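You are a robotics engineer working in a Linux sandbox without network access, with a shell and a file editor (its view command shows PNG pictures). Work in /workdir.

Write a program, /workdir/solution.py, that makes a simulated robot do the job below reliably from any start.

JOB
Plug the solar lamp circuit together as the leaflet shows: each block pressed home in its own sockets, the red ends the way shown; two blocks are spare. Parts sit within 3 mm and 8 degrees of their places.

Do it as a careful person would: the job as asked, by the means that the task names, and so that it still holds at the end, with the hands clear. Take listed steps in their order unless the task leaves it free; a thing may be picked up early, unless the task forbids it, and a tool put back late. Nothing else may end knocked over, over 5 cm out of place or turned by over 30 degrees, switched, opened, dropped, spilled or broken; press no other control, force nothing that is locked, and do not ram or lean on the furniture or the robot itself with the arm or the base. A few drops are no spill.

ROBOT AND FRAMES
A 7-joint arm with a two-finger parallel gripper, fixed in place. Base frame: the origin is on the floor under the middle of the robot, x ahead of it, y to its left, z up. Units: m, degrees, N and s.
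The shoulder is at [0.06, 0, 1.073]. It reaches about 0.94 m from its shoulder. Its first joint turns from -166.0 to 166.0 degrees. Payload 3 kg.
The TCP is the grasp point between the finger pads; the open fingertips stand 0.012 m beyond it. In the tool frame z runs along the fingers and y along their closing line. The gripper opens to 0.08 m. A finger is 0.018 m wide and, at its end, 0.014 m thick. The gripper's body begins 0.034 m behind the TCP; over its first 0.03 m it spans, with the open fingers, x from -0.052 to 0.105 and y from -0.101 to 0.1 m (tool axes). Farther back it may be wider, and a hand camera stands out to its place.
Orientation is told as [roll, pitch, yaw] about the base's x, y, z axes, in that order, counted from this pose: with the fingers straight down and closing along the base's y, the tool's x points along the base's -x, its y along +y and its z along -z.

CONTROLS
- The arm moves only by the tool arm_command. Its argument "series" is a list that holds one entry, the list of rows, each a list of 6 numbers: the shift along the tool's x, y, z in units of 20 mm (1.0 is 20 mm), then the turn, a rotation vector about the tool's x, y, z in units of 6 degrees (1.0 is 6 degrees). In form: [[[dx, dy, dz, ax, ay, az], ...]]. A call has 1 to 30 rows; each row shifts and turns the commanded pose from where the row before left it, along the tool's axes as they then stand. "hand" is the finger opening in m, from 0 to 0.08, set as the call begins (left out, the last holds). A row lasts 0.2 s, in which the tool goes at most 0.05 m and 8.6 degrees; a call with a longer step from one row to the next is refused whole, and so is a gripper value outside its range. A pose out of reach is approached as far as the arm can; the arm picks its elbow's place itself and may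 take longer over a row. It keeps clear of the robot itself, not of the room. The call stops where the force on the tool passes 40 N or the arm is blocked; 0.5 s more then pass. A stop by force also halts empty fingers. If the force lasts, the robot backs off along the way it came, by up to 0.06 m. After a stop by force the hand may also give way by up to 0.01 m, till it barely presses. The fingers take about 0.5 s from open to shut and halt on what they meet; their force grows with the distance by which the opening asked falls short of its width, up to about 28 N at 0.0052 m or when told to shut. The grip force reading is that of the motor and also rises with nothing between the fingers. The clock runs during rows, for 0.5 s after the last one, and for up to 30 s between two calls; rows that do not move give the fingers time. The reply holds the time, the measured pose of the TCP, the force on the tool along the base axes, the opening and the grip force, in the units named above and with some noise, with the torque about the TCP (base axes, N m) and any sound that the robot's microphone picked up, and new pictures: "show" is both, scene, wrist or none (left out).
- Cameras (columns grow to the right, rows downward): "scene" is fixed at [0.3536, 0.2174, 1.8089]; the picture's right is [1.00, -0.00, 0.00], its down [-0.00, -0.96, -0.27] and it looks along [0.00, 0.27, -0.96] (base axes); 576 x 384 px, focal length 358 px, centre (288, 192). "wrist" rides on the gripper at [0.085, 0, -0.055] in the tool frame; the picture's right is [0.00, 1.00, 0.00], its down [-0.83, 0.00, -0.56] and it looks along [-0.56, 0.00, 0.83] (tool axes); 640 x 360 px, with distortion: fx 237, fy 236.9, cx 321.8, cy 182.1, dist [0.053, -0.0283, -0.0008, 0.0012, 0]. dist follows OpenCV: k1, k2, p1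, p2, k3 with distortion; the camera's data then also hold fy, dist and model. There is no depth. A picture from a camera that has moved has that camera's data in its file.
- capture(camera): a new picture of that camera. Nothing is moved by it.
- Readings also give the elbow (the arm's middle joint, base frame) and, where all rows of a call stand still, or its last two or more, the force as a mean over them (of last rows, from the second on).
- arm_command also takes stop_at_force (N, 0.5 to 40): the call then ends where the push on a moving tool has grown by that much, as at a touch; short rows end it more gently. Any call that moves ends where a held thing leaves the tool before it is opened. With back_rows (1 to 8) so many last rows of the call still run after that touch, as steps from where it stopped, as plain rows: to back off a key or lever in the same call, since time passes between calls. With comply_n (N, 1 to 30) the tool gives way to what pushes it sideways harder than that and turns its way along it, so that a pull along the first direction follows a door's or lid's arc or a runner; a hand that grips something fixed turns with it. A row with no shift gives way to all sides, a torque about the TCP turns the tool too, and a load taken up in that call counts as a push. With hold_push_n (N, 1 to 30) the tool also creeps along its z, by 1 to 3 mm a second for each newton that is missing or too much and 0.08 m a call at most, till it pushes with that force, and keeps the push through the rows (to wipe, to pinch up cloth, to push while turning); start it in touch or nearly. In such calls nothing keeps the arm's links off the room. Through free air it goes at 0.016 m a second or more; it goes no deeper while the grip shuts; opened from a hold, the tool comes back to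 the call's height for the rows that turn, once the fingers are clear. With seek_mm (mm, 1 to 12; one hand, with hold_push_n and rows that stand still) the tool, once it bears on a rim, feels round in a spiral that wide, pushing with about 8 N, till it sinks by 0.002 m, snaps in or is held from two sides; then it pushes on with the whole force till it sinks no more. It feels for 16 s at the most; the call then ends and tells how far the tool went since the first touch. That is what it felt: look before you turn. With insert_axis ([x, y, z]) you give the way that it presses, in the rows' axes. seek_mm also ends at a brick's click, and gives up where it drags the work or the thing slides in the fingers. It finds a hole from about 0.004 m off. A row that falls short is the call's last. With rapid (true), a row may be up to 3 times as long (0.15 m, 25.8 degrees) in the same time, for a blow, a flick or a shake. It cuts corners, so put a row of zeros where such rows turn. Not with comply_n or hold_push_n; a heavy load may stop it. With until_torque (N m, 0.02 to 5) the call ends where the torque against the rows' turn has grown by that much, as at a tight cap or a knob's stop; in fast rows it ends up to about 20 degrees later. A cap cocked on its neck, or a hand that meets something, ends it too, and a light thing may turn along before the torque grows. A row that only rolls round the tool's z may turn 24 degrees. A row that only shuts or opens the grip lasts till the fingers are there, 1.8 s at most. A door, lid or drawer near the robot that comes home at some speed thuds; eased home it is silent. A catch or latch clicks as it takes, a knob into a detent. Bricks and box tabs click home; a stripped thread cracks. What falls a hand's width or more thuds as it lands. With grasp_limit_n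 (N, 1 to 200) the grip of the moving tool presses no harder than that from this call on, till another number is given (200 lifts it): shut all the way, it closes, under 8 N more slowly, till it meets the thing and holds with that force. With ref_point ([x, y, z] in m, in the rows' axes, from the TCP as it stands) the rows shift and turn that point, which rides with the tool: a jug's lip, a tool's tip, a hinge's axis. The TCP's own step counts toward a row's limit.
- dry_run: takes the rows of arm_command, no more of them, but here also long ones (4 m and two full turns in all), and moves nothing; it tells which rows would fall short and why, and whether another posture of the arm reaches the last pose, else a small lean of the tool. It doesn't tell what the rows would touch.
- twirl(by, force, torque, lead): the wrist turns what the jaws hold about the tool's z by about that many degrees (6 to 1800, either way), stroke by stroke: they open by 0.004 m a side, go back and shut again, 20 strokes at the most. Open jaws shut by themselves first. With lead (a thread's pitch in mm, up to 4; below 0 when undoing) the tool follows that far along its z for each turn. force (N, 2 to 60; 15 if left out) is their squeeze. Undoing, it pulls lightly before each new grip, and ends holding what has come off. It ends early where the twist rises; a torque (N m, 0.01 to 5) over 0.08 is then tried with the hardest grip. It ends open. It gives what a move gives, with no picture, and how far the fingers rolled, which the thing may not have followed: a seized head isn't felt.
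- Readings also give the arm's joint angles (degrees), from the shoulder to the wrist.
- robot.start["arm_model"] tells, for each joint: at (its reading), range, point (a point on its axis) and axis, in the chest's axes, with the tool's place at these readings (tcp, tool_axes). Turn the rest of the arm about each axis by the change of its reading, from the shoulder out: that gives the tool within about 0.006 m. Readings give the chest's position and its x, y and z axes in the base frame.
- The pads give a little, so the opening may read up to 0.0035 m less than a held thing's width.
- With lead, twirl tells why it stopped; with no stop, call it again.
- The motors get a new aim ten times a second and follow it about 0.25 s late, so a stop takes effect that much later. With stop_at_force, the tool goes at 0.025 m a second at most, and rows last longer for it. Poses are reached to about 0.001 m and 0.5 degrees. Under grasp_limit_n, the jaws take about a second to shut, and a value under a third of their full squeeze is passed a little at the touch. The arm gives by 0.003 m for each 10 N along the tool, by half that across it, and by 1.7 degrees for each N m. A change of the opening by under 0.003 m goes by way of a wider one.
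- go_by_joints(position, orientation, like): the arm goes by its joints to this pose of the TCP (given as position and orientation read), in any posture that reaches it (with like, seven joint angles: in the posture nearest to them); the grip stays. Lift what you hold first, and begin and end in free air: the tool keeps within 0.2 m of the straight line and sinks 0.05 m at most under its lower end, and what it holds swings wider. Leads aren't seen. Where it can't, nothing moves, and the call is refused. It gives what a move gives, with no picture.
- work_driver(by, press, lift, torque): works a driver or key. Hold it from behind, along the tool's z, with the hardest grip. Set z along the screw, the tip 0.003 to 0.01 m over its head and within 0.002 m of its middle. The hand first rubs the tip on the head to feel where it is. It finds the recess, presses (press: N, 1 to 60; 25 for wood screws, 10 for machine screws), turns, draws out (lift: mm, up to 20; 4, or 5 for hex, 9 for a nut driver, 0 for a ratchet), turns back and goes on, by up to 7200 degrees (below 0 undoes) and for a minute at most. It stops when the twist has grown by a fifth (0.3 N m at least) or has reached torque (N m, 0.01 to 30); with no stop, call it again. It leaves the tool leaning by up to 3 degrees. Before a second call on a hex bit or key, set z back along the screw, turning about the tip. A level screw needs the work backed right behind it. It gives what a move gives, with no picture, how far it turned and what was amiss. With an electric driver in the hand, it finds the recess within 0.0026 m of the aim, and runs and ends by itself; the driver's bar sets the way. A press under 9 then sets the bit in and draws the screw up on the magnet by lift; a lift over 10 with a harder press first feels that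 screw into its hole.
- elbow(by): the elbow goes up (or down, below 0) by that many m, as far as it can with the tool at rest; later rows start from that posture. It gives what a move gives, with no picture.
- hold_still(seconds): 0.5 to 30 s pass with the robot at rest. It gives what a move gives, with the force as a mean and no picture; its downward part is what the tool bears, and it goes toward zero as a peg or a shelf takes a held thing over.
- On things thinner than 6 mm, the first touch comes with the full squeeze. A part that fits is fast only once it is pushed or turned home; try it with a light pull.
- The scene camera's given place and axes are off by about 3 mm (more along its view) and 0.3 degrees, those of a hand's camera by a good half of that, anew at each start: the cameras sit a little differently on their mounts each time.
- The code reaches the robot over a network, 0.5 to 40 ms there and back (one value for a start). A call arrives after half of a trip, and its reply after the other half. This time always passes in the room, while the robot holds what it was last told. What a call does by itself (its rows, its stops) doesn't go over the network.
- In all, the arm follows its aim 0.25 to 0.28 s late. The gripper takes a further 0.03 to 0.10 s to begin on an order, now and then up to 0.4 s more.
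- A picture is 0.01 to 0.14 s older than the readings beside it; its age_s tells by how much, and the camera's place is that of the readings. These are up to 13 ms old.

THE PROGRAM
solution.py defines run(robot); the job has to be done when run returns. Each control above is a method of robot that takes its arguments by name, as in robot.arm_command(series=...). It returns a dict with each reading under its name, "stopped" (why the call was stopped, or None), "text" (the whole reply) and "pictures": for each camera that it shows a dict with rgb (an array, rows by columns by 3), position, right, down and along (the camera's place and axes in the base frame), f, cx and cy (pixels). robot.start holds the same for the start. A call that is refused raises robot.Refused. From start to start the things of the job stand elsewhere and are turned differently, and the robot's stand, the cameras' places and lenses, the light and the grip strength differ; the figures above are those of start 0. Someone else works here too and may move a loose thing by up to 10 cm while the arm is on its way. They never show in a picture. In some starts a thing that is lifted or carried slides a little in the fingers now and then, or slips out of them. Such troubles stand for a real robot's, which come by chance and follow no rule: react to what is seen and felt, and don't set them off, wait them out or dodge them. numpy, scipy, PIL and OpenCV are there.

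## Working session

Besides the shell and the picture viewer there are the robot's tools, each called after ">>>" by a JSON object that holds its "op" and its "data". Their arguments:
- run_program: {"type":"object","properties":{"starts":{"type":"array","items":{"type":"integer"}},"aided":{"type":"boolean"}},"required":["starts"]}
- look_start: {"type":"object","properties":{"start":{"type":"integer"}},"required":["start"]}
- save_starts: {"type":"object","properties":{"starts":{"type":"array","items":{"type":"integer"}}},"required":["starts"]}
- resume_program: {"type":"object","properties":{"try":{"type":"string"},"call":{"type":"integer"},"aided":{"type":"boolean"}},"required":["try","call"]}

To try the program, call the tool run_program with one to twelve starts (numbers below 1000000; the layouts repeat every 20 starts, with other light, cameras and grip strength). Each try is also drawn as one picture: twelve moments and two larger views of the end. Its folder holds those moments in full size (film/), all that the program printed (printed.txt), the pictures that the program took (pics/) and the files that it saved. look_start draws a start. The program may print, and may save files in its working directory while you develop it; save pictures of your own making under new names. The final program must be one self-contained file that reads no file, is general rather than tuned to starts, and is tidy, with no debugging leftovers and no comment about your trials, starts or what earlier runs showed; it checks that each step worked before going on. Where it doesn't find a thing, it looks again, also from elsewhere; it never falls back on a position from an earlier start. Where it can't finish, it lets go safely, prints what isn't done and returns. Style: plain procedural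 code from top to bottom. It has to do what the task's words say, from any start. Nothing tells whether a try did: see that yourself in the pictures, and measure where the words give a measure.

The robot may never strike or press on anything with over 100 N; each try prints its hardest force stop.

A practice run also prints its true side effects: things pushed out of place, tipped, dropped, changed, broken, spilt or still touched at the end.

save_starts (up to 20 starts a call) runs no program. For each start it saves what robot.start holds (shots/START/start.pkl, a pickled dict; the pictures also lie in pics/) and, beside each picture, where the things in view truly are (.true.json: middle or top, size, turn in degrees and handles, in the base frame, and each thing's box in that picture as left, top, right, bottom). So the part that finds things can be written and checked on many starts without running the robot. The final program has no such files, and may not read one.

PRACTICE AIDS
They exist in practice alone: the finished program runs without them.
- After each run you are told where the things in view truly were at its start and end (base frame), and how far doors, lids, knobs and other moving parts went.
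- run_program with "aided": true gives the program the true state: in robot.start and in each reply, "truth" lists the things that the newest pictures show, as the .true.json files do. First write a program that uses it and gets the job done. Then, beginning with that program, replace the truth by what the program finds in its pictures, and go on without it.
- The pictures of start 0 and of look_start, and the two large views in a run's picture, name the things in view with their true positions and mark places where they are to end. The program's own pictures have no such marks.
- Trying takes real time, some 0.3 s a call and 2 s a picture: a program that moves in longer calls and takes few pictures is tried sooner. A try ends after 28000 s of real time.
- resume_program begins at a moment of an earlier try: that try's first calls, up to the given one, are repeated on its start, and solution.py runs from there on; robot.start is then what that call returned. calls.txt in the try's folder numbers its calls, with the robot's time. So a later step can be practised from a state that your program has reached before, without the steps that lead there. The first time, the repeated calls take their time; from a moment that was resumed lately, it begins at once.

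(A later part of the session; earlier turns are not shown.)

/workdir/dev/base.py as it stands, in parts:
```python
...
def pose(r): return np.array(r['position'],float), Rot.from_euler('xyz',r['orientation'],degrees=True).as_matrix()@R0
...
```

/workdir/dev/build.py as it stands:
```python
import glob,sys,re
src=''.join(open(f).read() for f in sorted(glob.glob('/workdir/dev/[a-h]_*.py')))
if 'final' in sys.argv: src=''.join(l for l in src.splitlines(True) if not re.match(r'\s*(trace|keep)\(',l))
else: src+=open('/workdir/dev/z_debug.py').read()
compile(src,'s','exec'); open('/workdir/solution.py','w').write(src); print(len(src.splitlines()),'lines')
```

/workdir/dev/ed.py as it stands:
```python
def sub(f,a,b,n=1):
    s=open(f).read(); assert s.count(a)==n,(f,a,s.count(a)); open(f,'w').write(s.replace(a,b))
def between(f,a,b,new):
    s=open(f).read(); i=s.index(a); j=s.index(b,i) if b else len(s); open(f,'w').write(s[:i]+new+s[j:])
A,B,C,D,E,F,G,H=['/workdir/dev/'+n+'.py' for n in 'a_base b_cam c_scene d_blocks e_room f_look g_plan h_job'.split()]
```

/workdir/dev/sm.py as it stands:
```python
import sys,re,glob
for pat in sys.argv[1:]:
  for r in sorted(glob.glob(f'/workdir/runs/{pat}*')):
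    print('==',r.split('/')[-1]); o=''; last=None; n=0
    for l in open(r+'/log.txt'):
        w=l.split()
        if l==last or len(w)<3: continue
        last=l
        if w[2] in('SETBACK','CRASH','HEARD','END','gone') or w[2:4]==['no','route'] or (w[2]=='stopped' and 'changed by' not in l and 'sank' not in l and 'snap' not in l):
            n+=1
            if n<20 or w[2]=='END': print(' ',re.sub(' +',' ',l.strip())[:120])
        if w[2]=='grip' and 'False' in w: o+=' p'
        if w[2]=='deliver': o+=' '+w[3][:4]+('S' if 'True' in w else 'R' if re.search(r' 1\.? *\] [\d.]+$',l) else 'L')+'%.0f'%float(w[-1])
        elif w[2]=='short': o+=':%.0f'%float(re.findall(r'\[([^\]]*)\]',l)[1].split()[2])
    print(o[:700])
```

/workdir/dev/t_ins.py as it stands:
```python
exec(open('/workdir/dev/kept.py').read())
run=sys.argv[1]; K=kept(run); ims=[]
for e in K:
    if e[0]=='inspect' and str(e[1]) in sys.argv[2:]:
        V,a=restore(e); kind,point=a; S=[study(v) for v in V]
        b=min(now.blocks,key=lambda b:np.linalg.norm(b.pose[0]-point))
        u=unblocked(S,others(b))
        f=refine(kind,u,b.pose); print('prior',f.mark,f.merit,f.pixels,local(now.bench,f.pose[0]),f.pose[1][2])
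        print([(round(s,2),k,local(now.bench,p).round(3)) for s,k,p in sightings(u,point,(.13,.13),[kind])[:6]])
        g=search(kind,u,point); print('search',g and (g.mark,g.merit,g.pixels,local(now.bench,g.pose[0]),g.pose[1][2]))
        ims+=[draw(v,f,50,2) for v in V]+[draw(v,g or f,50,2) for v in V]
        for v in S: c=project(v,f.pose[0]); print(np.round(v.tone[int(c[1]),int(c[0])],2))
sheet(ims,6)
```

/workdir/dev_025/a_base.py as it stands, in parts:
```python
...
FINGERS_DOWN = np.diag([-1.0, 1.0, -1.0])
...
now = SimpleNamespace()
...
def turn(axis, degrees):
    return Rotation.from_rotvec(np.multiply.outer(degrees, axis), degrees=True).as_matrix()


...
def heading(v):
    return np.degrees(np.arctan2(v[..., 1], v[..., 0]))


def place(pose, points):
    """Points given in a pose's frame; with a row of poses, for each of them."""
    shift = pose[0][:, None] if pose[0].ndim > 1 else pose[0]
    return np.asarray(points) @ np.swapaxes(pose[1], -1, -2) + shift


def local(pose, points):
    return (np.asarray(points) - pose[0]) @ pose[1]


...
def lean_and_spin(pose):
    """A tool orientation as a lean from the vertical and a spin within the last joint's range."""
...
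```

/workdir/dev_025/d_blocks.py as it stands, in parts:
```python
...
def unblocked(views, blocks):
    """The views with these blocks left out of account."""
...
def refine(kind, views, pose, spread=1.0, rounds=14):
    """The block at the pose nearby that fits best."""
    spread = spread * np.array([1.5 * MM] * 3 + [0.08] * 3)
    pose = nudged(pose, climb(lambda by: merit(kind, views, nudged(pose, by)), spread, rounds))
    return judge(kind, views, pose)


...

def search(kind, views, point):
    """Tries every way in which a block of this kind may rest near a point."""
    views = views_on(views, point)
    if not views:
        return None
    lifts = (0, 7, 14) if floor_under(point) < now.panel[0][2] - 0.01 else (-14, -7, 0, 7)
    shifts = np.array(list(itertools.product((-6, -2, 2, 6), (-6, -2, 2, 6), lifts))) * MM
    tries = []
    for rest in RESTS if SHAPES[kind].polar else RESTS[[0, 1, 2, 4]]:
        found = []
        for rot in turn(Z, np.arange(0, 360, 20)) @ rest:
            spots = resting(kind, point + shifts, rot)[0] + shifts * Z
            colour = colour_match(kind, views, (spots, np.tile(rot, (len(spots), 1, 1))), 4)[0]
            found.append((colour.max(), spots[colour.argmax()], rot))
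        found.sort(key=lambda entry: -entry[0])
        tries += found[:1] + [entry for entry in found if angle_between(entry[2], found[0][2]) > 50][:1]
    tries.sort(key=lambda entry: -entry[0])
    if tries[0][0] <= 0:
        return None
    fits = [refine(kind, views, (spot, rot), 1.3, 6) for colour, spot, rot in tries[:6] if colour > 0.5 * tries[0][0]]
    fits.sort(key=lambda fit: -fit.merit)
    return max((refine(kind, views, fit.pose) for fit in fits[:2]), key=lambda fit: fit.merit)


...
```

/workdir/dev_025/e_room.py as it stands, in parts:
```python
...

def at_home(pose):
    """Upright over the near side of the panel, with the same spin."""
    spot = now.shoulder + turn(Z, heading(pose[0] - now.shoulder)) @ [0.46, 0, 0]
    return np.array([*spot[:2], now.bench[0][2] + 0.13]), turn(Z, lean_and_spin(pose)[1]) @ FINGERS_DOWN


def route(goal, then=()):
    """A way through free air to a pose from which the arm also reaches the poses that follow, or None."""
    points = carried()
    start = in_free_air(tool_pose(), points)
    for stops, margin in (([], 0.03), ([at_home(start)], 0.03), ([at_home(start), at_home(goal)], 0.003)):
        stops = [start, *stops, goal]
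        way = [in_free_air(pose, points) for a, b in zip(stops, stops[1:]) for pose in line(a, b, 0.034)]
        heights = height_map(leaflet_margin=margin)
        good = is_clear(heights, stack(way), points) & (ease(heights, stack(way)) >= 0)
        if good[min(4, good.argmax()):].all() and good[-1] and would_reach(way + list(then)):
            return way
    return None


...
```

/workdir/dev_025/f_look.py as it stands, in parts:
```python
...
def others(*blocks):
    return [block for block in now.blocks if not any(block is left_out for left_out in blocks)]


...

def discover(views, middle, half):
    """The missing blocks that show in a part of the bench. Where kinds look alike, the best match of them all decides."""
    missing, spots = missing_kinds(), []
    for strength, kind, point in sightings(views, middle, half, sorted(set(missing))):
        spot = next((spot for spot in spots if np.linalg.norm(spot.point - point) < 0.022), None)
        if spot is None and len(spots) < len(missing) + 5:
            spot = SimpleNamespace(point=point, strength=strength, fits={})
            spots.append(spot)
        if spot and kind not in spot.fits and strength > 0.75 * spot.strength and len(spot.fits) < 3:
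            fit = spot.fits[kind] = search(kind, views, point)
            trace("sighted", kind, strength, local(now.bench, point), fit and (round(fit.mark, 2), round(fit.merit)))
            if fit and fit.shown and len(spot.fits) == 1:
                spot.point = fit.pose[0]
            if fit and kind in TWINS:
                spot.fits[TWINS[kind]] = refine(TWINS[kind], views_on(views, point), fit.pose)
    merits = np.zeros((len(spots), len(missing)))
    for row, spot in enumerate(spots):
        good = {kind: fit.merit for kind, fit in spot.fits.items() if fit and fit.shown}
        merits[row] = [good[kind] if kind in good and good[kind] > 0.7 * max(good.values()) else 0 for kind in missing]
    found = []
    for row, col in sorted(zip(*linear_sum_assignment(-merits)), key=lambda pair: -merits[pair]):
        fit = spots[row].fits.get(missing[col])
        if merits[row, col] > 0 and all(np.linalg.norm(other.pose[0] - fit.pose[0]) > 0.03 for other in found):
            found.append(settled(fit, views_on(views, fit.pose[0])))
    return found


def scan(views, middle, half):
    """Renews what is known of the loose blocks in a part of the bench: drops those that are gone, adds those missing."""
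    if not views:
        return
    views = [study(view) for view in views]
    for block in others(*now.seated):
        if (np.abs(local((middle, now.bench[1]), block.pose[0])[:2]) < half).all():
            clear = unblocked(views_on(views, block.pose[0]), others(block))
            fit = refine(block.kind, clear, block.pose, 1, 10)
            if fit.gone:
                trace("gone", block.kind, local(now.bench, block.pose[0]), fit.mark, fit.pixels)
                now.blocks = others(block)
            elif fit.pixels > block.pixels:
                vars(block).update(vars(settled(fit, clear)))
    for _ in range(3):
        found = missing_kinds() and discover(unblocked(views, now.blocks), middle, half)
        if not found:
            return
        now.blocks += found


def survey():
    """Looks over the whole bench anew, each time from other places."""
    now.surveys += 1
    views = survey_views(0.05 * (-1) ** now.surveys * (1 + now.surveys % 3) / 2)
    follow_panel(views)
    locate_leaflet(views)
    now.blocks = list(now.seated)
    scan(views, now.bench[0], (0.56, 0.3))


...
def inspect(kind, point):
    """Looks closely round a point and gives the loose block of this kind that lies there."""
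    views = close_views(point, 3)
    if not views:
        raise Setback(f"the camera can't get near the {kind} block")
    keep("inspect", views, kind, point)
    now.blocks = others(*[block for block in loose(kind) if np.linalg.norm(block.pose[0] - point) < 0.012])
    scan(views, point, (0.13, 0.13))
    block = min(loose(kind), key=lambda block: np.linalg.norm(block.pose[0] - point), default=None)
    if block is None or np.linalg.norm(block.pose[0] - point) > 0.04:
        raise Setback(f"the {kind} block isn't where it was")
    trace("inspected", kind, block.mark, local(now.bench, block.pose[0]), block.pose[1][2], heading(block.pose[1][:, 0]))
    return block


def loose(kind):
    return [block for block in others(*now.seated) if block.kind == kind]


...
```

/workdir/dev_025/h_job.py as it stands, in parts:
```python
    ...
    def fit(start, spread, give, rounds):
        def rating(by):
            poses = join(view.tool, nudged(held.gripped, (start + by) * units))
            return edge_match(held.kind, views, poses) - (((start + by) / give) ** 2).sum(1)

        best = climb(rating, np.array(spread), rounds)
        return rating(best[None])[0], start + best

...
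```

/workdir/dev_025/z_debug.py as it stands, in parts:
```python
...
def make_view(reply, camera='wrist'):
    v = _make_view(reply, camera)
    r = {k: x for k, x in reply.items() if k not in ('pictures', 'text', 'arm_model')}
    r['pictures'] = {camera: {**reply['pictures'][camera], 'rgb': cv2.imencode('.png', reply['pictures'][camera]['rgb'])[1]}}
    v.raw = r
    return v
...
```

```bash
cd /workdir; grep -v "\] panel" runs/025_start34/log.txt | awk -F'[][ ]' '($2>=318 && $2<=375)' | sed 's/np.float64//; s/  */ /g' | cut -c1-170
```

```text
[325 656s] sighted lamp 2.6 [ 0.11 -0.204 -0.014] ((6.45), 15498)
[325 656s] sighted lamp 1.4 [-0.018 -0.092 0.004] ((-1.46), -112)
[325 656s] sighted lamp 1.3 [ 0.098 -0.1 0.004] None
[325 656s] sighted lamp 1.1 [ 0.022 -0.092 0.004] ((-0.89), -206)
[325 656s] inspected lamp 6.6 [ 0.11 -0.208 -0.022] [-0. 1. -0.] -160.4
[327 664s] grasp True [ -0.9 -0.3 -0. -15. ] 0.042 [ 0. 0. 15.5] 0.022
[327 664s] hover lamp 7.6 2335 [0.02 0.086 0. ]
[332 670s] left over [ 1.5 2.5 -13.2] 0.2 1
[332 670s] SETBACK the arm didn't get there
[342 690s] sighted lamp 2.7 [ 0.114 -0.2 -0.023] ((7.42), 18233)
[342 690s] sighted lamp 1.6 [ 0.082 -0.1 0.004] None
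[342 690s] sighted lamp 1.4 [ 0.018 -0.096 0.004] None
[342 690s] inspected lamp 7.1 [ 0.11 -0.208 -0.022] [0. 1. 0.] -160.3
[345 699s] grasp True [ -0.9 -0.3 0. -15. ] 0.042 [ 0. -0. 15.5] 0.073
[345 699s] hover lamp 6.4 2348 [-0.249 0.332 0. ]
[350 705s] left over [ -0.1 1.3 -14. ] 0.6 1
[350 705s] SETBACK the arm didn't get there
[360 722s] sighted lamp 2.7 [ 0.11 -0.204 -0.014] ((6.66), 13027)
[360 722s] sighted lamp 1.1 [ 0.098 -0.096 0.004] None
[360 722s] sighted lamp 0.749 [-0.018 -0.092 0.004] ((1.46), 159)
[360 722s] inspected lamp 6.8 [ 0.11 -0.208 -0.022] [-0. 1. 0.] -159.9
[364 735s] grasp False [ 0.9 -0.4 0. -20. ] 0.051 [ 3.4 -3.1 9.4] 1.1
[364 735s] hover lamp 5.8 2229 [ 0.224 -0.702 0. ]
[367 742s] left over [ 0.8 -0.3 0.5] 0.4 0
[368 743s] grip lamp False -20 0.035 0.035 25.4 [-0.833 0.283 -0.53 ]
[370 746s] deliver lamp False [ 0.22 -0.01 -0.013] [0. 1. 0.] 20.0
```

```bash
cd /workdir; cat > /tmp/e9.py <<'E'
exec(open('/workdir/dev/ed.py').read())
sub(D,'''def search(kind, views, point):
    """Tries every way in which a block of this kind may rest near a point."""''','''def search(kind, views, point, hints=()):
    """Tries every way in which a block of this kind may rest near a point, and those of some blocks seen there before."""''')
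sub(D,'''    if tries[0][0] <= 0:
        return None
    fits = [refine(kind, views, (spot, rot), 1.3, 6) for colour, spot, rot in tries[:6] if colour > 0.5 * tries[0][0]]
    fits.sort(key=lambda fit: -fit.merit)
    return max((refine(kind, views, fit.pose) for fit in fits[:2]), key=lambda fit: fit.merit)
''','''    poses = [(spot, rot) for colour, spot, rot in tries[:6] if colour > max(0, 0.5 * tries[0][0])]
    poses += [hint.pose for hint in hints if hint.kind == kind and np.linalg.norm(hint.pose[0] - point) < 0.03]
    fits = sorted((refine(kind, views, pose, 1.3, 6) for pose in poses), key=lambda fit: -fit.merit)
    return max((refine(kind, views, fit.pose) for fit in fits[:2]), key=lambda fit: fit.merit, default=None)
''')
sub(F,"def discover(views, middle, half):","def discover(views, middle, half, hints):")
sub(F,"search(kind, views, point)","search(kind, views, point, hints)")
sub(F,'''def scan(views, middle, half):
    """Renews what is known of the loose blocks in a part of the bench: drops those that are gone, adds those missing."""
    if not views:
        return
''','''def scan(views, middle, half, anew=()):
    """Renews what is known of the loose blocks in a part of the bench: drops those that are gone, adds those missing.
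    Some blocks may be searched for anew, in case they lie otherwise than was thought."""
    if not views:
        return
    now.blocks = others(*anew)
''')
sub(F,"discover(unblocked(views, now.blocks), middle, half)","discover(unblocked(views, now.blocks), middle, half, anew)")
sub(F,'''    now.blocks = list(now.seated)
    scan(views, now.bench[0], (0.56, 0.3))
''','''    scan(views, now.bench[0], (0.56, 0.3), others(*now.seated))
''')
sub(F,'''    now.blocks = others(*[block for block in loose(kind) if np.linalg.norm(block.pose[0] - point) < 0.012])
    scan(views, point, (0.13, 0.13))
''','''    scan(views, point, (0.13, 0.13), [block for block in loose(kind) if np.linalg.norm(block.pose[0] - point) < 0.012])
''')
between(E,"def at_home(","def route(",'''def at_home(pose):
    """Upright over the near side of the board, with about the same bearing and the same spin."""
    spot = local(now.bench, now.shoulder + turn(Z, heading(pose[0] - now.shoulder)) @ [0.46, 0, 0])
    return place(now.bench, np.clip(spot, (-0.35, -0.15, 0.13), (0.35, -0.08, 0.13))), turn(Z, lean_and_spin(pose)[1]) @ FINGERS_DOWN


''')
E
python3 /tmp/e9.py; python3 - <<'E'
import re
s=open('/workdir/dev/z_debug.py').read()
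s=s.replace("cv2.imencode('.png', reply['pictures'][camera]['rgb'])[1]","cv2.imencode('.jpg', reply['pictures'][camera]['rgb'], [cv2.IMWRITE_JPEG_QUALITY, 98, cv2.IMWRITE_JPEG_SAMPLING_FACTOR, cv2.IMWRITE_JPEG_SAMPLING_FACTOR_444])[1]")
open('/workdir/dev/z_debug.py','w').write(s)
import cv2; print(cv2.IMWRITE_JPEG_SAMPLING_FACTOR_444)
E
python3 dev/build.py; python3 dev/t_ins.py 020_start26 210 2>&1 | tail -3
```

```text
1118481
1799 lines
[-0.    0.   -1.23  1.84]
[ 0.04 -0.03 -0.8   1.59]
[-0.06  0.01 -1.3  -2.54]
```

>>> {"op": "run_program", "data": {"starts": [36,37,38,39,41,45,48,49]}}

```text
start 36: the program ran to its end; ended at 999 s after 516 calls; force stops 0; side effects: none; picture: runs/026_start36/film.png
truly, at the start (base frame, m): solar block middle [0.57, 0.579, 0.769], turned 42.0 degrees; diode block middle [0.368, 0.353, 0.78], turned 130.0 degrees; capacitor block middle [0.105, 0.796, 0.773], turned 32.0 degrees; fuse block middle [0.505, 0.334, 0.78], turned -108.0 degrees; resistor block middle [0.175, 0.665, 0.78], turned 120.0 degrees; lamp block middle [0.578, 0.488, 0.774], turned 130.0 degrees; link block middle [0.247, 0.782, 0.777], turned -109.0 degrees; link block middle [0.279, 0.36, 0.777], turned 176.0 degrees; link block middle [0.084, 0.564, 0.777], turned -78.0 degrees; link block middle [0.33, 0.256, 0.768], turned 16.0 degrees; link block middle [0.16, 0.475, 0.777], turned -41.0 degrees; link block middle [0.48, 0.162, 0.777], turned 143.0 degrees; socket panel middle [0.368, 0.509, 0.77], turned -45.0 degrees; circuit work board middle [0.35, 0.491, 0.762], turned -45.0 degrees; spare resistor block middle [0.554, 0.209, 0.782], turned -45.0 degrees
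truly, at the end (base frame, m): solar block middle [0.325, 0.594, 0.786], turned 45.0 degrees; diode block middle [0.368, 0.593, 0.788], turned 135.0 degrees; capacitor block middle [0.368, 0.551, 0.791], turned 45.0 degrees; fuse block middle [0.41, 0.551, 0.788], turned -45.0 degrees; resistor block middle [0.452, 0.466, 0.788], turned 45.0 degrees; lamp block middle [0.41, 0.424, 0.791], turned 45.0 degrees; link block middle [0.325, 0.509, 0.785], turned -136.0 degrees; link block middle [0.283, 0.551, 0.785], turned -135.0 degrees; link block middle [0.367, 0.424, 0.785], turned -45.0 degrees; link block middle [0.452, 0.508, 0.785], turned 134.0 degrees; link block middle [0.283, 0.509, 0.785], turned -45.0 degrees; link block middle [0.325, 0.466, 0.785], turned 135.0 degrees; circuit work board middle [0.35, 0.492, 0.762], turned -45.0 degrees; socket panel middle [0.367, 0.509, 0.77], turned -45.0 degrees; spare lamp block middle [0.192, 0.742, 0.785], turned -45.0 degrees; spare resistor block middle [0.554, 0.209, 0.782], turned -45.0 degrees
Setback: the link block isn't where it was
All twelve blocks are plugged in.

start 37: the program ran to its end; ended at 1037 s after 500 calls; force stops 0; side effects: none; picture: runs/026_start37/film.png
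truly, at the start (base frame, m): solar block middle [0.037, 0.792, 0.769], turned -58.0 degrees; diode block middle [0.566, 0.543, 0.78], turned -17.0 degrees; capacitor block middle [0.274, 0.815, 0.782], turned -108.0 degrees; fuse block middle [0.707, 0.349, 0.78], turned -27.0 degrees; resistor block middle [0.179, 0.712, 0.78], turned -98.0 degrees; lamp block middle [0.736, 0.432, 0.765], turned -2.0 degrees; link block middle [0.198, 0.581, 0.777], turned -166.0 degrees; link block middle [0.569, 0.486, 0.777], turned 125.0 degrees; link block middle [0.452, 0.374, 0.779], turned -179.0 degrees; link block middle [0.462, 0.264, 0.777], turned 159.0 degrees; link block middle [0.289, 0.47, 0.777], turned -159.0 degrees; link block middle [0.615, 0.279, 0.777], turned 161.0 degrees
truly, at the end (base frame, m): solar block middle [0.36, 0.629, 0.786], turned 45.0 degrees; diode block middle [0.402, 0.629, 0.788], turned 135.0 degrees; capacitor block middle [0.402, 0.587, 0.791], turned 45.0 degrees; fuse block middle [0.445, 0.587, 0.788], turned 135.0 degrees; resistor block middle [0.487, 0.502, 0.788], turned -135.0 degrees; lamp block middle [0.445, 0.459, 0.791], turned 45.0 degrees; link block middle [0.318, 0.587, 0.785], turned -135.0 degrees; link block middle [0.487, 0.544, 0.785], turned 135.0 degrees; link block middle [0.402, 0.459, 0.785], turned -44.0 degrees; link block middle [0.317, 0.544, 0.785], turned -45.0 degrees; link block middle [0.36, 0.502, 0.785], turned 135.0 degrees; link block middle [0.36, 0.544, 0.785], turned 45.0 degrees; circuit work board middle [0.385, 0.527, 0.762], turned -45.0 degrees; socket panel middle [0.402, 0.544, 0.77], turned -45.0 degrees; spare lamp block middle [0.227, 0.777, 0.785], turned -45.0 degrees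; spare resistor block middle [0.59, 0.245, 0.782], turned -45.0 degrees
Setback: the lift was stopped
The solar block has slipped out.
All twelve blocks are plugged in.

start 38: the program ran to its end; ended at 995 s after 492 calls; force stops 0; side effects: none; picture: runs/026_start38/film.png
truly, at the start (base frame, m): solar block middle [0.284, 0.74, 0.778], turned -65.0 degrees; diode block middle [0.514, 0.17, 0.78], turned 129.0 degrees; capacitor block middle [0.156, 0.688, 0.782], turned 34.0 degrees; fuse block middle [0.611, 0.419, 0.78], turned 147.0 degrees; resistor block middle [0.1, 0.605, 0.78], turned 13.0 degrees; lamp block middle [0.554, 0.518, 0.774], turned 77.0 degrees; link block middle [-0.006, 0.75, 0.768], turned -4.0 degrees; link block middle [0.668, 0.331, 0.777], turned -151.0 degrees; link block middle [0.059, 0.671, 0.777], turned -32.0 degrees; link block middle [0.318, 0.278, 0.757], turned -126.0 degrees; link block middle [0.156, 0.53, 0.777], turned -50.0 degrees; link block middle [0.284, 0.433, 0.777], turned -36.0 degrees; socket panel middle [0.368, 0.509, 0.77], turned -45.0 degrees; circuit work board middle [0.35, 0.491, 0.762], turned -45.0 degrees; spare resistor block middle [0.554, 0.209, 0.782], turned -45.0 degrees
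truly, at the end (base frame, m): solar block middle [0.325, 0.593, 0.786], turned 44.0 degrees; diode block middle [0.367, 0.593, 0.788], turned 136.0 degrees; capacitor block middle [0.367, 0.55, 0.791], turned 45.0 degrees; fuse block middle [0.41, 0.55, 0.788], turned 135.0 degrees; resistor block middle [0.452, 0.466, 0.788], turned 45.0 degrees; link block middle [0.325, 0.508, 0.785], turned 45.0 degrees; link block middle [0.282, 0.55, 0.785], turned -135.0 degrees; link block middle [0.367, 0.423, 0.785], turned -45.0 degrees; link block middle [0.452, 0.508, 0.785], turned -45.0 degrees; link block middle [0.325, 0.465, 0.785], turned -45.0 degrees; link block middle [0.282, 0.508, 0.785], turned -45.0 degrees; circuit work board middle [0.35, 0.491, 0.762], turned -45.0 degrees; socket panel middle [0.367, 0.508, 0.77], turned -45.0 degrees; spare lamp block middle [0.192, 0.742, 0.785], turned -45.0 degrees; spare resistor block middle [0.554, 0.209, 0.782], turned -45.0 degrees; circuit leaflet middle [0.571, 0.718, 0.883], turned -38.0 degrees
All twelve blocks are plugged in.

start 39: the program ran to its end; ended at 1296 s after 638 calls; force stops 0; side effects: none; picture: runs/026_start39/film.png
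truly, at the start (base frame, m): solar block middle [0.22, 0.719, 0.778], turned -106.0 degrees; diode block middle [0.484, 0.513, 0.771], turned 132.0 degrees; capacitor block middle [-0.044, 0.593, 0.766], turned -113.0 degrees; fuse block middle [0.353, 0.237, 0.78], turned -154.0 degrees; resistor block middle [0.104, 0.48, 0.78], turned -133.0 degrees; lamp block middle [0.479, 0.327, 0.768], turned 130.0 degrees; link block middle [0.217, 0.826, 0.765], turned -140.0 degrees; link block middle [0.448, 0.554, 0.768], turned -125.0 degrees; link block middle [-0.064, 0.803, 0.768], turned -20.0 degrees; link block middle [0.453, 0.298, 0.777], turned -74.0 degrees; link block middle [-0.138, 0.728, 0.768], turned -81.0 degrees; link block middle [0.204, 0.375, 0.777], turned -83.0 degrees; circuit work board middle [0.244, 0.527, 0.762], turned -45.0 degrees; socket panel middle [0.262, 0.544, 0.77], turned -45.0 degrees; spare lamp block middle [0.086, 0.777, 0.785], turned -45.0 degrees
truly, at the end (base frame, m): solar block middle [0.219, 0.628, 0.786], turned 45.0 degrees; diode block middle [0.261, 0.628, 0.788], turned 135.0 degrees; capacitor block middle [0.261, 0.586, 0.791], turned 45.0 degrees; resistor block middle [0.346, 0.501, 0.788], turned -135.0 degrees; lamp block middle [0.303, 0.459, 0.791], turned 44.0 degrees; link block middle [0.346, 0.543, 0.785], turned 135.0 degrees; link block middle [0.261, 0.459, 0.785], turned -45.0 degrees; link block middle [0.219, 0.544, 0.785], turned 45.0 degrees; link block middle [0.176, 0.544, 0.785], turned -45.0 degrees; link block middle [0.176, 0.586, 0.785], turned 45.0 degrees; link block middle [0.219, 0.501, 0.785], turned -45.0 degrees; circuit work board middle [0.244, 0.527, 0.762], turned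 -45.0 degrees; socket panel middle [0.261, 0.544, 0.77], turned -45.0 degrees; spare resistor block middle [0.448, 0.245, 0.782], turned -45.0 degrees; spare lamp block middle [0.086, 0.777, 0.785], turned -45.0 degrees; circuit leaflet middle [0.473, 0.745, 0.883], turned -48.0 degrees
Setback: the link block isn't where it was
Setback: the link block isn't where it was
Setback: the link block doesn't go in
Setback: the link block isn't where it was
Setback: the link block isn't where it was
All twelve blocks are plugged in.

start 41: the program ran to its end; ended at 1099 s after 536 calls; force stops 0; side effects: none; picture: runs/026_start41/film.png
truly, at the start (base frame, m): solar block middle [0.016, 0.727, 0.769], turned -74.0 degrees; diode block middle [0.599, 0.548, 0.763], turned 34.0 degrees; capacitor block middle [0.177, 0.785, 0.782], turned 32.0 degrees; fuse block middle [0.303, 0.474, 0.78], turned 172.0 degrees; resistor block middle [0.185, 0.715, 0.78], turned -99.0 degrees; lamp block middle [0.377, 0.398, 0.783], turned 16.0 degrees; link block middle [0.293, 0.767, 0.777], turned -169.0 degrees; link block middle [0.691, 0.339, 0.777], turned 167.0 degrees; link block middle [0.079, 0.663, 0.777], turned -102.0 degrees; link block middle [0.692, 0.454, 0.765], turned -81.0 degrees; link block middle [0.182, 0.582, 0.777], turned 15.0 degrees; link block middle [0.696, 0.397, 0.777], turned 62.0 degrees; circuit work board middle [0.385, 0.527, 0.762], turned -45.0 degrees; socket panel middle [0.403, 0.544, 0.77], turned -45.0 degrees; spare resistor block middle [0.59, 0.245, 0.782], turned -45.0 degrees
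truly, at the end (base frame, m): solar block middle [0.36, 0.629, 0.786], turned 45.0 degrees; diode block middle [0.403, 0.629, 0.788], turned 134.0 degrees; capacitor block middle [0.402, 0.587, 0.791], turned 44.0 degrees; fuse block middle [0.445, 0.586, 0.788], turned -46.0 degrees; resistor block middle [0.486, 0.501, 0.788], turned -136.0 degrees; lamp block middle [0.444, 0.459, 0.791], turned 44.0 degrees; link block middle [0.36, 0.545, 0.785], turned 45.0 degrees; link block middle [0.401, 0.459, 0.785], turned 134.0 degrees; link block middle [0.359, 0.502, 0.785], turned 134.0 degrees; link block middle [0.487, 0.543, 0.785], turned -45.0 degrees; link block middle [0.317, 0.545, 0.785], turned 135.0 degrees; link block middle [0.317, 0.587, 0.785], turned -135.0 degrees; circuit work board middle [0.385, 0.527, 0.762], turned -45.0 degrees; socket panel middle [0.402, 0.544, 0.77], turned -45.0 degrees; spare resistor block middle [0.59, 0.245, 0.782], turned -45.0 degrees; spare lamp block middle [0.227, 0.777, 0.785], turned -45.0 degrees
The lamp block doesn't sit right.
All twelve blocks are plugged in.

start 45: the program ran to its end; ended at 1121 s after 556 calls; force stops 0; side effects: none; picture: runs/026_start45/film.png
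truly, at the start (base frame, m): solar block middle [0.31, 0.789, 0.759], turned 68.0 degrees; diode block middle [0.358, 0.644, 0.765], turned -138.0 degrees; capacitor block middle [0.1, 0.523, 0.782], turned 40.0 degrees; fuse block middle [0.45, 0.526, 0.78], turned 134.0 degrees; resistor block middle [0.284, 0.236, 0.759], turned 132.0 degrees; lamp block middle [0.583, 0.321, 0.783], turned -42.0 degrees; link block middle [0.215, 0.361, 0.777], turned 92.0 degrees; link block middle [0.503, 0.26, 0.777], turned -171.0 degrees; link block middle [0.031, 0.72, 0.768], turned -87.0 degrees; link block middle [0.153, 0.426, 0.777], turned 29.0 degrees; link block middle [0.206, 0.67, 0.779], turned -155.0 degrees; link block middle [0.491, 0.319, 0.777], turned 57.0 degrees; socket panel middle [0.332, 0.474, 0.77], turned -45.0 degrees; circuit work board middle [0.315, 0.456, 0.762], turned -45.0 degrees; spare lamp block middle [0.156, 0.706, 0.785], turned -45.0 degrees; spare resistor block middle [0.519, 0.174, 0.782], turned -45.0 degrees
truly, at the end (base frame, m): solar block middle [0.29, 0.558, 0.786], turned 45.0 degrees; diode block middle [0.332, 0.558, 0.788], turned 135.0 degrees; capacitor block middle [0.332, 0.516, 0.791], turned 45.0 degrees; fuse block middle [0.374, 0.515, 0.788], turned -45.0 degrees; resistor block middle [0.417, 0.43, 0.788], turned 44.0 degrees; lamp block middle [0.374, 0.388, 0.791], turned 45.0 degrees; link block middle [0.247, 0.516, 0.785], turned -135.0 degrees; link block middle [0.247, 0.473, 0.785], turned -45.0 degrees; link block middle [0.417, 0.473, 0.785], turned -45.0 degrees; link block middle [0.332, 0.388, 0.785], turned 134.0 degrees; link block middle [0.289, 0.473, 0.785], turned 45.0 degrees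; link block middle [0.289, 0.431, 0.785], turned 136.0 degrees; socket panel middle [0.332, 0.473, 0.77], turned -45.0 degrees; circuit work board middle [0.315, 0.456, 0.762], turned -45.0 degrees; spare lamp block middle [0.156, 0.706, 0.785], turned -45.0 degrees; circuit leaflet middle [0.583, 0.597, 0.883], turned -41.0 degrees
All twelve blocks are plugged in.

start 48: the program ran to its end; ended at 977 s after 487 calls; force stops 0; side effects: none; picture: runs/026_start48/film.png
truly, at the start (base frame, m): solar block middle [0.435, 0.637, 0.769], turned -93.0 degrees; diode block middle [0.504, -0.159, 0.78], turned -25.0 degrees; capacitor block middle [0.492, 0.362, 0.782], turned 67.0 degrees; fuse block middle [0.656, 0.041, 0.771], turned -76.0 degrees; resistor block middle [0.5, 0.509, 0.78], turned 25.0 degrees; lamp block middle [0.398, -0.091, 0.783], turned -36.0 degrees; link block middle [0.576, 0.541, 0.777], turned 163.0 degrees; link block middle [0.735, -0.09, 0.757], turned 42.0 degrees; link block middle [0.658, 0.362, 0.768], turned -21.0 degrees; link block middle [0.363, 0.204, 0.777], turned -31.0 degrees; link block middle [0.38, 0.35, 0.777], turned -130.0 degrees; link block middle [0.533, -0.118, 0.777], turned -22.0 degrees; socket panel middle [0.52, 0.2, 0.77], turned -90.0 degrees; circuit work board middle [0.495, 0.2, 0.762], turned -90.0 degrees; circuit leaflet middle [0.82, 0.139, 0.883], turned -81.0 degrees; spare lamp block middle [0.56, 0.489, 0.785], turned -90.0 degrees
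truly, at the end (base frame, m): solar block middle [0.549, 0.29, 0.786], turned 0.0 degrees; diode block middle [0.579, 0.259, 0.788], turned 90.0 degrees; capacitor block middle [0.549, 0.23, 0.791], turned 0.0 degrees; fuse block middle [0.579, 0.199, 0.788], turned 90.0 degrees; resistor block middle [0.548, 0.11, 0.788], turned 0.0 degrees; lamp block middle [0.488, 0.11, 0.791], turned -1.0 degrees; link block middle [0.489, 0.23, 0.785], turned 179.0 degrees; link block middle [0.578, 0.139, 0.785], turned 90.0 degrees; link block middle [0.489, 0.29, 0.785], turned 0.0 degrees; link block middle [0.458, 0.14, 0.785], turned 90.0 degrees; link block middle [0.459, 0.2, 0.785], turned 90.0 degrees; link block middle [0.459, 0.26, 0.785], turned 90.0 degrees; socket panel middle [0.519, 0.2, 0.77], turned -90.0 degrees; circuit work board middle [0.495, 0.2, 0.762], turned -90.0 degrees; spare resistor block middle [0.44, -0.144, 0.782], turned -90.0 degrees; spare lamp block middle [0.56, 0.489, 0.785], turned -90.0 degrees
All twelve blocks are plugged in.

start 49: the program ran to its end; ended at 914 s after 447 calls; force stops 0; side effects: none; picture: runs/026_start49/film.png
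truly, at the start (base frame, m): solar block middle [-0.001, 0.767, 0.769], turned 40.0 degrees; diode block middle [0.555, 0.463, 0.781], turned -136.0 degrees; capacitor block middle [0.215, 0.834, 0.782], turned 129.0 degrees; fuse block middle [0.238, 0.511, 0.78], turned -108.0 degrees; resistor block middle [0.151, 0.605, 0.78], turned -77.0 degrees; lamp block middle [0.534, 0.528, 0.783], turned -144.0 degrees; link block middle [0.495, 0.742, 0.768], turned 130.0 degrees; link block middle [0.427, 0.307, 0.777], turned 27.0 degrees; link block middle [0.194, 0.694, 0.777], turned 67.0 degrees; link block middle [0.487, 0.361, 0.779], turned -129.0 degrees; link block middle [0.275, 0.781, 0.777], turned -40.0 degrees; link block middle [0.373, 0.352, 0.777], turned 122.0 degrees; socket panel middle [0.368, 0.58, 0.77], turned -45.0 degrees; circuit work board middle [0.35, 0.562, 0.762], turned -45.0 degrees; spare resistor block middle [0.554, 0.28, 0.782], turned -45.0 degrees
truly, at the end (base frame, m): solar block middle [0.325, 0.665, 0.786], turned 45.0 degrees; diode block middle [0.368, 0.665, 0.788], turned 136.0 degrees; capacitor block middle [0.368, 0.622, 0.791], turned 45.0 degrees; fuse block middle [0.41, 0.622, 0.788], turned 134.0 degrees; resistor block middle [0.452, 0.537, 0.788], turned 45.0 degrees; lamp block middle [0.41, 0.495, 0.791], turned 45.0 degrees; link block middle [0.452, 0.58, 0.785], turned -45.0 degrees; link block middle [0.283, 0.58, 0.785], turned 135.0 degrees; link block middle [0.283, 0.622, 0.785], turned 45.0 degrees; link block middle [0.367, 0.495, 0.785], turned -45.0 degrees; link block middle [0.325, 0.58, 0.785], turned 45.0 degrees; link block middle [0.325, 0.537, 0.785], turned 135.0 degrees; circuit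 work board middle [0.35, 0.562, 0.762], turned -45.0 degrees; socket panel middle [0.367, 0.58, 0.77], turned -45.0 degrees; spare lamp block middle [0.192, 0.812, 0.785], turned -45.0 degrees
Setback: the link block has slid in the fingers
All twelve blocks are plugged in.
```

```bash
cd /workdir; python3 dev/sm.py 026
```

```text
== 026_start36
  [188 378s] SETBACK the link block isn't where it was
  [516 999s] END cpu 189 left 0
 linkS1:0 linkS0:12:0 linkS1:1 linkS0:-0 linkS4:0 linkL6:0 linkL35:-1 linkS35:-0 diodS1:12:0 solaL10:-0 solaL36:0 solaS25:12:0 fuseS1:-0 capaS6:1 lampS4:0 resiS0:1
== 026_start37
  [250 512s] stopped stopped in row 6: the held thing left the tool; the commanded pose is now the measured one [-1.3, 0.2
  [250 512s] SETBACK the lift was stopped
  [500 1037s] END cpu 188 left 0
 linkS1:0 linkS0:-0 linkS0:13:1 linkS0:0 linkS3:1 linkS1:12:0 diodS1:0 p solaL45:-0 solaS25:13:0 fuseS0:11:-0 capaS19:13:-0 lampL9:-1 lampR64:9:-4 lampS1:0 resiS1:0
== 026_start38
  [492 995s] END cpu 180 left 0
 linkS5:1 linkS0:-0 linkS0:0 linkS1:-0 linkS0:0 p linkL30:-1 linkL20:-0 linkL29:-0 linkR60:11:-2 linkS1:12:-0 diodS1:11:-1 solaS6:12:-0 fuseS0:-0 capaS0:0 lampS0:-0 resiS0:0
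== 026_start39
  [207 431s] SETBACK the link block isn't where it was
  [217 456s] SETBACK the link block isn't where it was
  [282 590s] SETBACK the link block doesn't go in
  [304 636s] SETBACK the link block isn't where it was
  [314 657s] SETBACK the link block isn't where it was
  [638 1296s] END cpu 234 left 0
 linkS5:0 linkS5:12:0 linkS5:0 linkS0:0 linkS14:0 linkL26:0 p linkL20:-1 linkS60:-0:-0:-0:-0:-0:-0 linkL30:0 p linkL20:-0 linkL1:1 linkS60:1 diodS1:-0 solaS1:14:2 fuseS10:-0 capaL2:0 capaR63:10:-3 capaS1:-0 lampS65:-1 resiS1:0
== 026_start41
  [514 1060s] HEARD pop
  [536 1099s] END cpu 196 left 0
 linkS1:12:0 linkS0:-0 linkS0:1 linkS0:0 linkS10:12:0 p linkL0:-1 linkR70:8:-4 linkS1:-0 p diodL24:-0 diodR65:-1 diodS1:-0 solaS0:0 fuseS1:0 capaS6:13:0 lampS0:0 resiS1:12:0 lampS1:-0
== 026_start45
  [556 1121s] END cpu 195 left 0
 linkS1:-0 linkS0:-0 linkS1:11:-0 linkS6:0 linkS3:0 linkS1:0 p diodL15:0 diodL10:1 diodR45:-0 diodS0:13:0 p solaL25:-0 solaR40:1 solaS2:13:1 fuseS5:0 capaS1:1 lampS0:12:-0 resiL11:-1 resiS35:13:0
== 026_start48
  [487 977s] END cpu 171 left 0
 linkS6:12:-0 linkS0:0 linkS11:-0 linkS1:0 linkR3:11:-3 linkS0:-0 p linkL15:-0 linkR70:10:-4 linkS16:0 diodS0:-0 solaS6:14:2:2:2:2:1 fuseS6:12:-0 capaS0:1 lampS10:-0 resiS0:0
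== 026_start49
  [105 231s] SETBACK the link block has slid in the fingers
  [447 914s] END cpu 174 left 0
 linkS1:0 linkS1:0 linkS0 linkS1:12:0 linkS2:-1 linkS16:13:0 linkL26:0 linkL55:-0 linkS50:16:0 diodS1:-0 solaS1:13:0 fuseS0:0 capaS25:-0 lampS0:0 resiS1:1
```

```bash
cd /workdir; ls runs/026_start38 runs/026_start38/film | head -30; grep -v "\] panel\|sighted" runs/026_start39/log.txt | awk -F'[][ ]' '($2>=196 && $2<=330)' | grep -v "load" | sed 's/np.float64//; s/  */ /g' | cut -c1-130
```

```text
runs/026_start38:
calls.txt
film
film.png
kept.pkl
log.txt
pics
printed.txt
solution.py

runs/026_start38/film:
00_0s.png
01_36s.png
02_87s.png
03_129s.png
04_187s.png
05_234s.png
06_332s.png
07_411s.png
08_564s.png
09_779s.png
10_870s.png
11_995s.png
[204 422s] inspected link 5.8 [0.09 0.042 0.015] [-1. -0. 0.] 78.8
[207 431s] grasp True [-0.9 -0.5 -0. 55. ] 0.026 [-2.1 -0. 10. ] -0.727
[207 431s] hover link -1.4 1280 [0.115 0.949 0. ]
[207 431s] SETBACK the link block isn't where it was
[215 445s] inspected link 5.6 [0.09 0.042 0.015] [-1. -0. 0.] 54.6
[217 456s] grasp True [-0.9 -0.5 -0. 55. ] 0.026 [-2.1 0. 10. ] -0.581
[217 456s] hover link -1.9 1279 [0.2 1.2 0. ]
[217 456s] SETBACK the link block isn't where it was
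[224 469s] inspected link 6.7 [0.09 0.042 0.015] [-1. -0. 0.] -52.1
[227 489s] grasp False [ 0.9 -0.4 0. -20. ] 0.042 [ 0.9 -4.2 2.3] 0.323
[227 489s] hover link 8.1 3521 [0.629 0.912 0. ]
[230 494s] left over [-0.6 -0.9 0.1] 0.3 0
[231 496s] grip link False -20 0.025 0.024 40.2 [ 0.55 0.937 -0.112]
[233 499s] deliver link False [0.08 0.05 0.015] [-1. 0. 0.] 20.0
[239 510s] stopped stopped in row 15: the force on the tool changed by as much as was asked; the commanded pose now lies on the ro
[239 510s] short link [-0.1 -1.1 -0.7] True : the force on the tool changed b
[250 528s] inspected link 4.1 [0.084 0.049 0.015] [-1. 0. 0.] -170.7
[253 536s] grasp True [ -1. -0. -0. -30.] 0.026 [-3.6 -0. 7.8] -1.5
[253 536s] hover link 6.4 2183 [-0.294 -0.759 0. ]
[256 541s] left over [-0. -0.5 -0.1] 0.1 0
[257 542s] grip link True -30 0.014 0.014 39.5 [0.024 0.46 0.146]
[259 545s] held link 50 [ 0.1 -0.3 0.8] far 15 [ 1. 0.3 14.2]
[259 545s] deliver link True [0.06 0.06 0.011] [0. 0. 1.] 59.5
[262 553s] held link 55 [ 0.1 -0.3 0.6] far 4 [-0.2 -0.3 -6.4]
[264 557s] left over [ 0.8 0.3 -0.2] 0.5 0
[264 557s] held link 53 [ 0. -0.3 0.5] far 7 [ 0.8 0.5 14.8]
[267 561s] left over [0. 0.2 0.8] 0.6 1
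[268 564s] stopped stopped in row 11: the force on the tool changed by as much as was asked; the commanded pose now lies on the ro
[268 564s] short link [-1.3 -0.1 -0.2] False : the force on the tool changed b
[268 564s] short link [-1.3 -0.1 -0.2] False : the force on the tool changed b
[269 565s] stopped stopped in row 5: the force on the tool changed by as much as was asked; the commanded pose now lies on the row
[269 565s] short link [-1.1 -0.6 -0.2] False the force on the tool changed by
[269 565s] short link [-1.1 -0.6 -0.2] False the force on the tool changed by
[271 569s] left over [-0.1 0.2 -0.3] 0.4 0
[271 569s] held link 54 [ 0.1 -0.3 0.5] far -8 [-0.5 0.7 -2.9]
[273 572s] left over [-0.6 0.2 -0.2] 0.2 0
[274 575s] stopped stopped in row 12: the force on the tool changed by as much as was asked; the commanded pose now lies on the ro
[274 575s] short link [-0.6 -0.7 -0.3] False : the force on the tool changed b
[274 575s] short link [-0.6 -0.7 -0.3] False : the force on the tool changed b
[275 576s] short link [-0.8 0.2 -0.2] False None
[275 576s] short link [-0.8 0.2 -0.2] False None
[277 580s] left over [ 0.6 0.1 -0.1] 0.3 0
[277 580s] held link 54 [ 0. -0.3 0.5] far 8 [-0. -0.5 -6.9]
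[279 583s] left over [-0.8 0.2 0.1] 0.2 0
[280 586s] stopped stopped in row 12: the force on the tool changed by as much as was asked; the commanded pose now lies on the ro
[280 586s] short link [-0.2 -0. -0.2] False : the force on the tool changed b
[280 586s] short link [-0.2 -0. -0.2] False : the force on the tool changed b
[281 588s] stopped stopped in row 5: the force on the tool changed by as much as was asked; the commanded pose now lies on the row
[281 588s] short link [-0.4 -0.1 -0.2] False the force on the tool changed by
[281 588s] short link [-0.4 -0.1 -0.2] False the force on the tool changed by
[282 590s] SETBACK the link block doesn't go in
[284 592s] deliver link False [0.09 0.04 0.015] [-1. 0. 0.] 30.3
[289 608s] stopped stopped in row 14: the force on the tool changed by as much as was asked; the commanded pose now lies on the ro
[289 608s] short link [-0.7 -0.2 0.5] False : the force on the tool changed b
[300 624s] inspected link 5.5 [0.09 0.04 0.015] [-1. 0. 0.] -169.5
[304 636s] grasp True [-0.6 -0.8 0. 55. ] 0.026 [-6.2 0. 12.9] -0.202
[304 636s] hover link -0.143 1289 [-0.863 0.284 0. ]
[304 636s] SETBACK the link block isn't where it was
[312 649s] inspected link 6.2 [0.09 0.04 0.015] [-1. 0. 0.] 7.6
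[314 657s] grasp True [-0.6 -0.8 0. 55. ] 0.026 [-6.2 -0. 12.9] -0.159
[314 657s] hover link -0.321 1258 [-0.9 0.275 0. ]
[314 657s] SETBACK the link block isn't where it was
[323 670s] inspected link 5.8 [0.09 0.04 0.015] [-1. 0. 0.] 55.3
[325 684s] grasp False [ 0.3 -0.9 0. 20. ] 0.042 [-0.9 -4.2 2.3] 0.339
[325 684s] hover link 1.9 2224 [0.242 0.737 0. ]
[328 690s] left over [-0.1 -0.4 -0.3] 0.1 0
[329 691s] grip link False 20 0.025 0.024 39.9 [0.122 0.361 0.309]
```

```bash
cd /workdir; grep "seated" runs/026_start41/log.txt | tail -26 | cut -c1-80; echo; grep -v "\] panel\|sighted" runs/026_start48/log.txt | grep -A22 "deliver solar" | sed 's/np.float64//; s/  */ /g' | cut -c1-130
```

```text
[493 1021s] seated resistor 6.5 2283 0
[500 1034s] seated link 5.8 8161 0
[500 1034s] seated link 5.9 9236 0
[500 1034s] seated link 3.9 1815 0
[500 1034s] seated link 7.0 4600 0
[500 1034s] seated link 8.7 6923 0
[500 1034s] seated link 8.1 7279 0
[500 1034s] seated diode 6.5 4703 1.9
[500 1034s] seated solar 6.0 5531 4.7
[500 1034s] seated fuse 5.5 5747 0
[500 1034s] seated capacitor 6.3 5709 3.7
[500 1034s] seated lamp 0.4 595 1.6
[500 1034s] seated resistor 5.0 7513 0
[527 1082s] seated lamp 3.5 2368 3.5
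[533 1094s] seated link 8.1 4030 0
[533 1094s] seated link 6.8 5708 0
[533 1094s] seated link 6.7 7917 0
[533 1094s] seated link 6.8 6481 0
[533 1094s] seated link 6.5 5842 0
[533 1094s] seated link 5.8 8214 0
[533 1094s] seated diode 7.0 5512 2.0
[533 1094s] seated solar 6.8 5903 4.0
[533 1094s] seated fuse 5.1 6567 0
[533 1094s] seated capacitor 5.3 5625 4.3
[533 1094s] seated resistor 6.3 11512 0
[533 1094s] seated lamp 4.9 10480 4.3

[339 686s] deliver solar True [-0.09 0.029 0.011] [0. 0. 1.] 5.7
[341 690s] held solar 65 [-0. 0.1 -0.4] far 13 [ 0. -0.7 -13.7]
[343 694s] left over [-0.8 -0.2 -0.1] 0.3 0
[343 694s] held solar 70 [-0. 0.1 -0.1] far 18 [ 0.5 0.1 -7.7]
[345 697s] left over [-0.6 0.2 0. ] 0.4 0
[346 699s] stopped stopped in row 6: the force on the tool changed by as much as was asked; the commanded pose now lies on the row
[346 699s] short solar [ 1.3 -0.8 14.1] False the force on the tool changed by
[347 703s] stopped stopped in row 3: it sank and bears again, or is held from two sides; the commanded pose is now the measured on
[347 703s] short solar [1.6 0.4 1.9] False it sank and bears again, or is h
[348 704s] stopped stopped in row 7: the force on the tool changed by as much as was asked; the commanded pose now lies on the row
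[348 704s] short solar [1.4 0.4 2. ] False the force on the tool changed by
[348 704s] short solar [1.4 0.4 2. ] False the force on the tool changed by
[350 708s] left over [ 0.1 0.8 -0.1] 0.2 0
[350 708s] held solar 72 [ 0. 0.1 -0.1] far 13 [ 0.5 0.1 -7.9]
[352 711s] left over [-0.3 -0.1 0.3] 0.2 0
[353 714s] stopped stopped in row 12: the force on the tool changed by as much as was asked; the commanded pose now lies on the ro
[353 714s] short solar [1.5 0.2 2.1] False : the force on the tool changed b
[353 714s] short solar [1.5 0.2 2.1] False : the force on the tool changed b
[354 716s] stopped stopped in row 7: the force on the tool changed by as much as was asked; the commanded pose now lies on the row
[354 716s] short solar [1.4 0.3 2.1] False the force on the tool changed by
[354 716s] short solar [1.4 0.3 2.1] False the force on the tool changed by
[356 719s] left over [-0.4 0.1 0.1] 0.2 0
[356 719s] held solar 63 [0.2 0.4 0.1] far 26 [ 0.6 0. -8. ]
```

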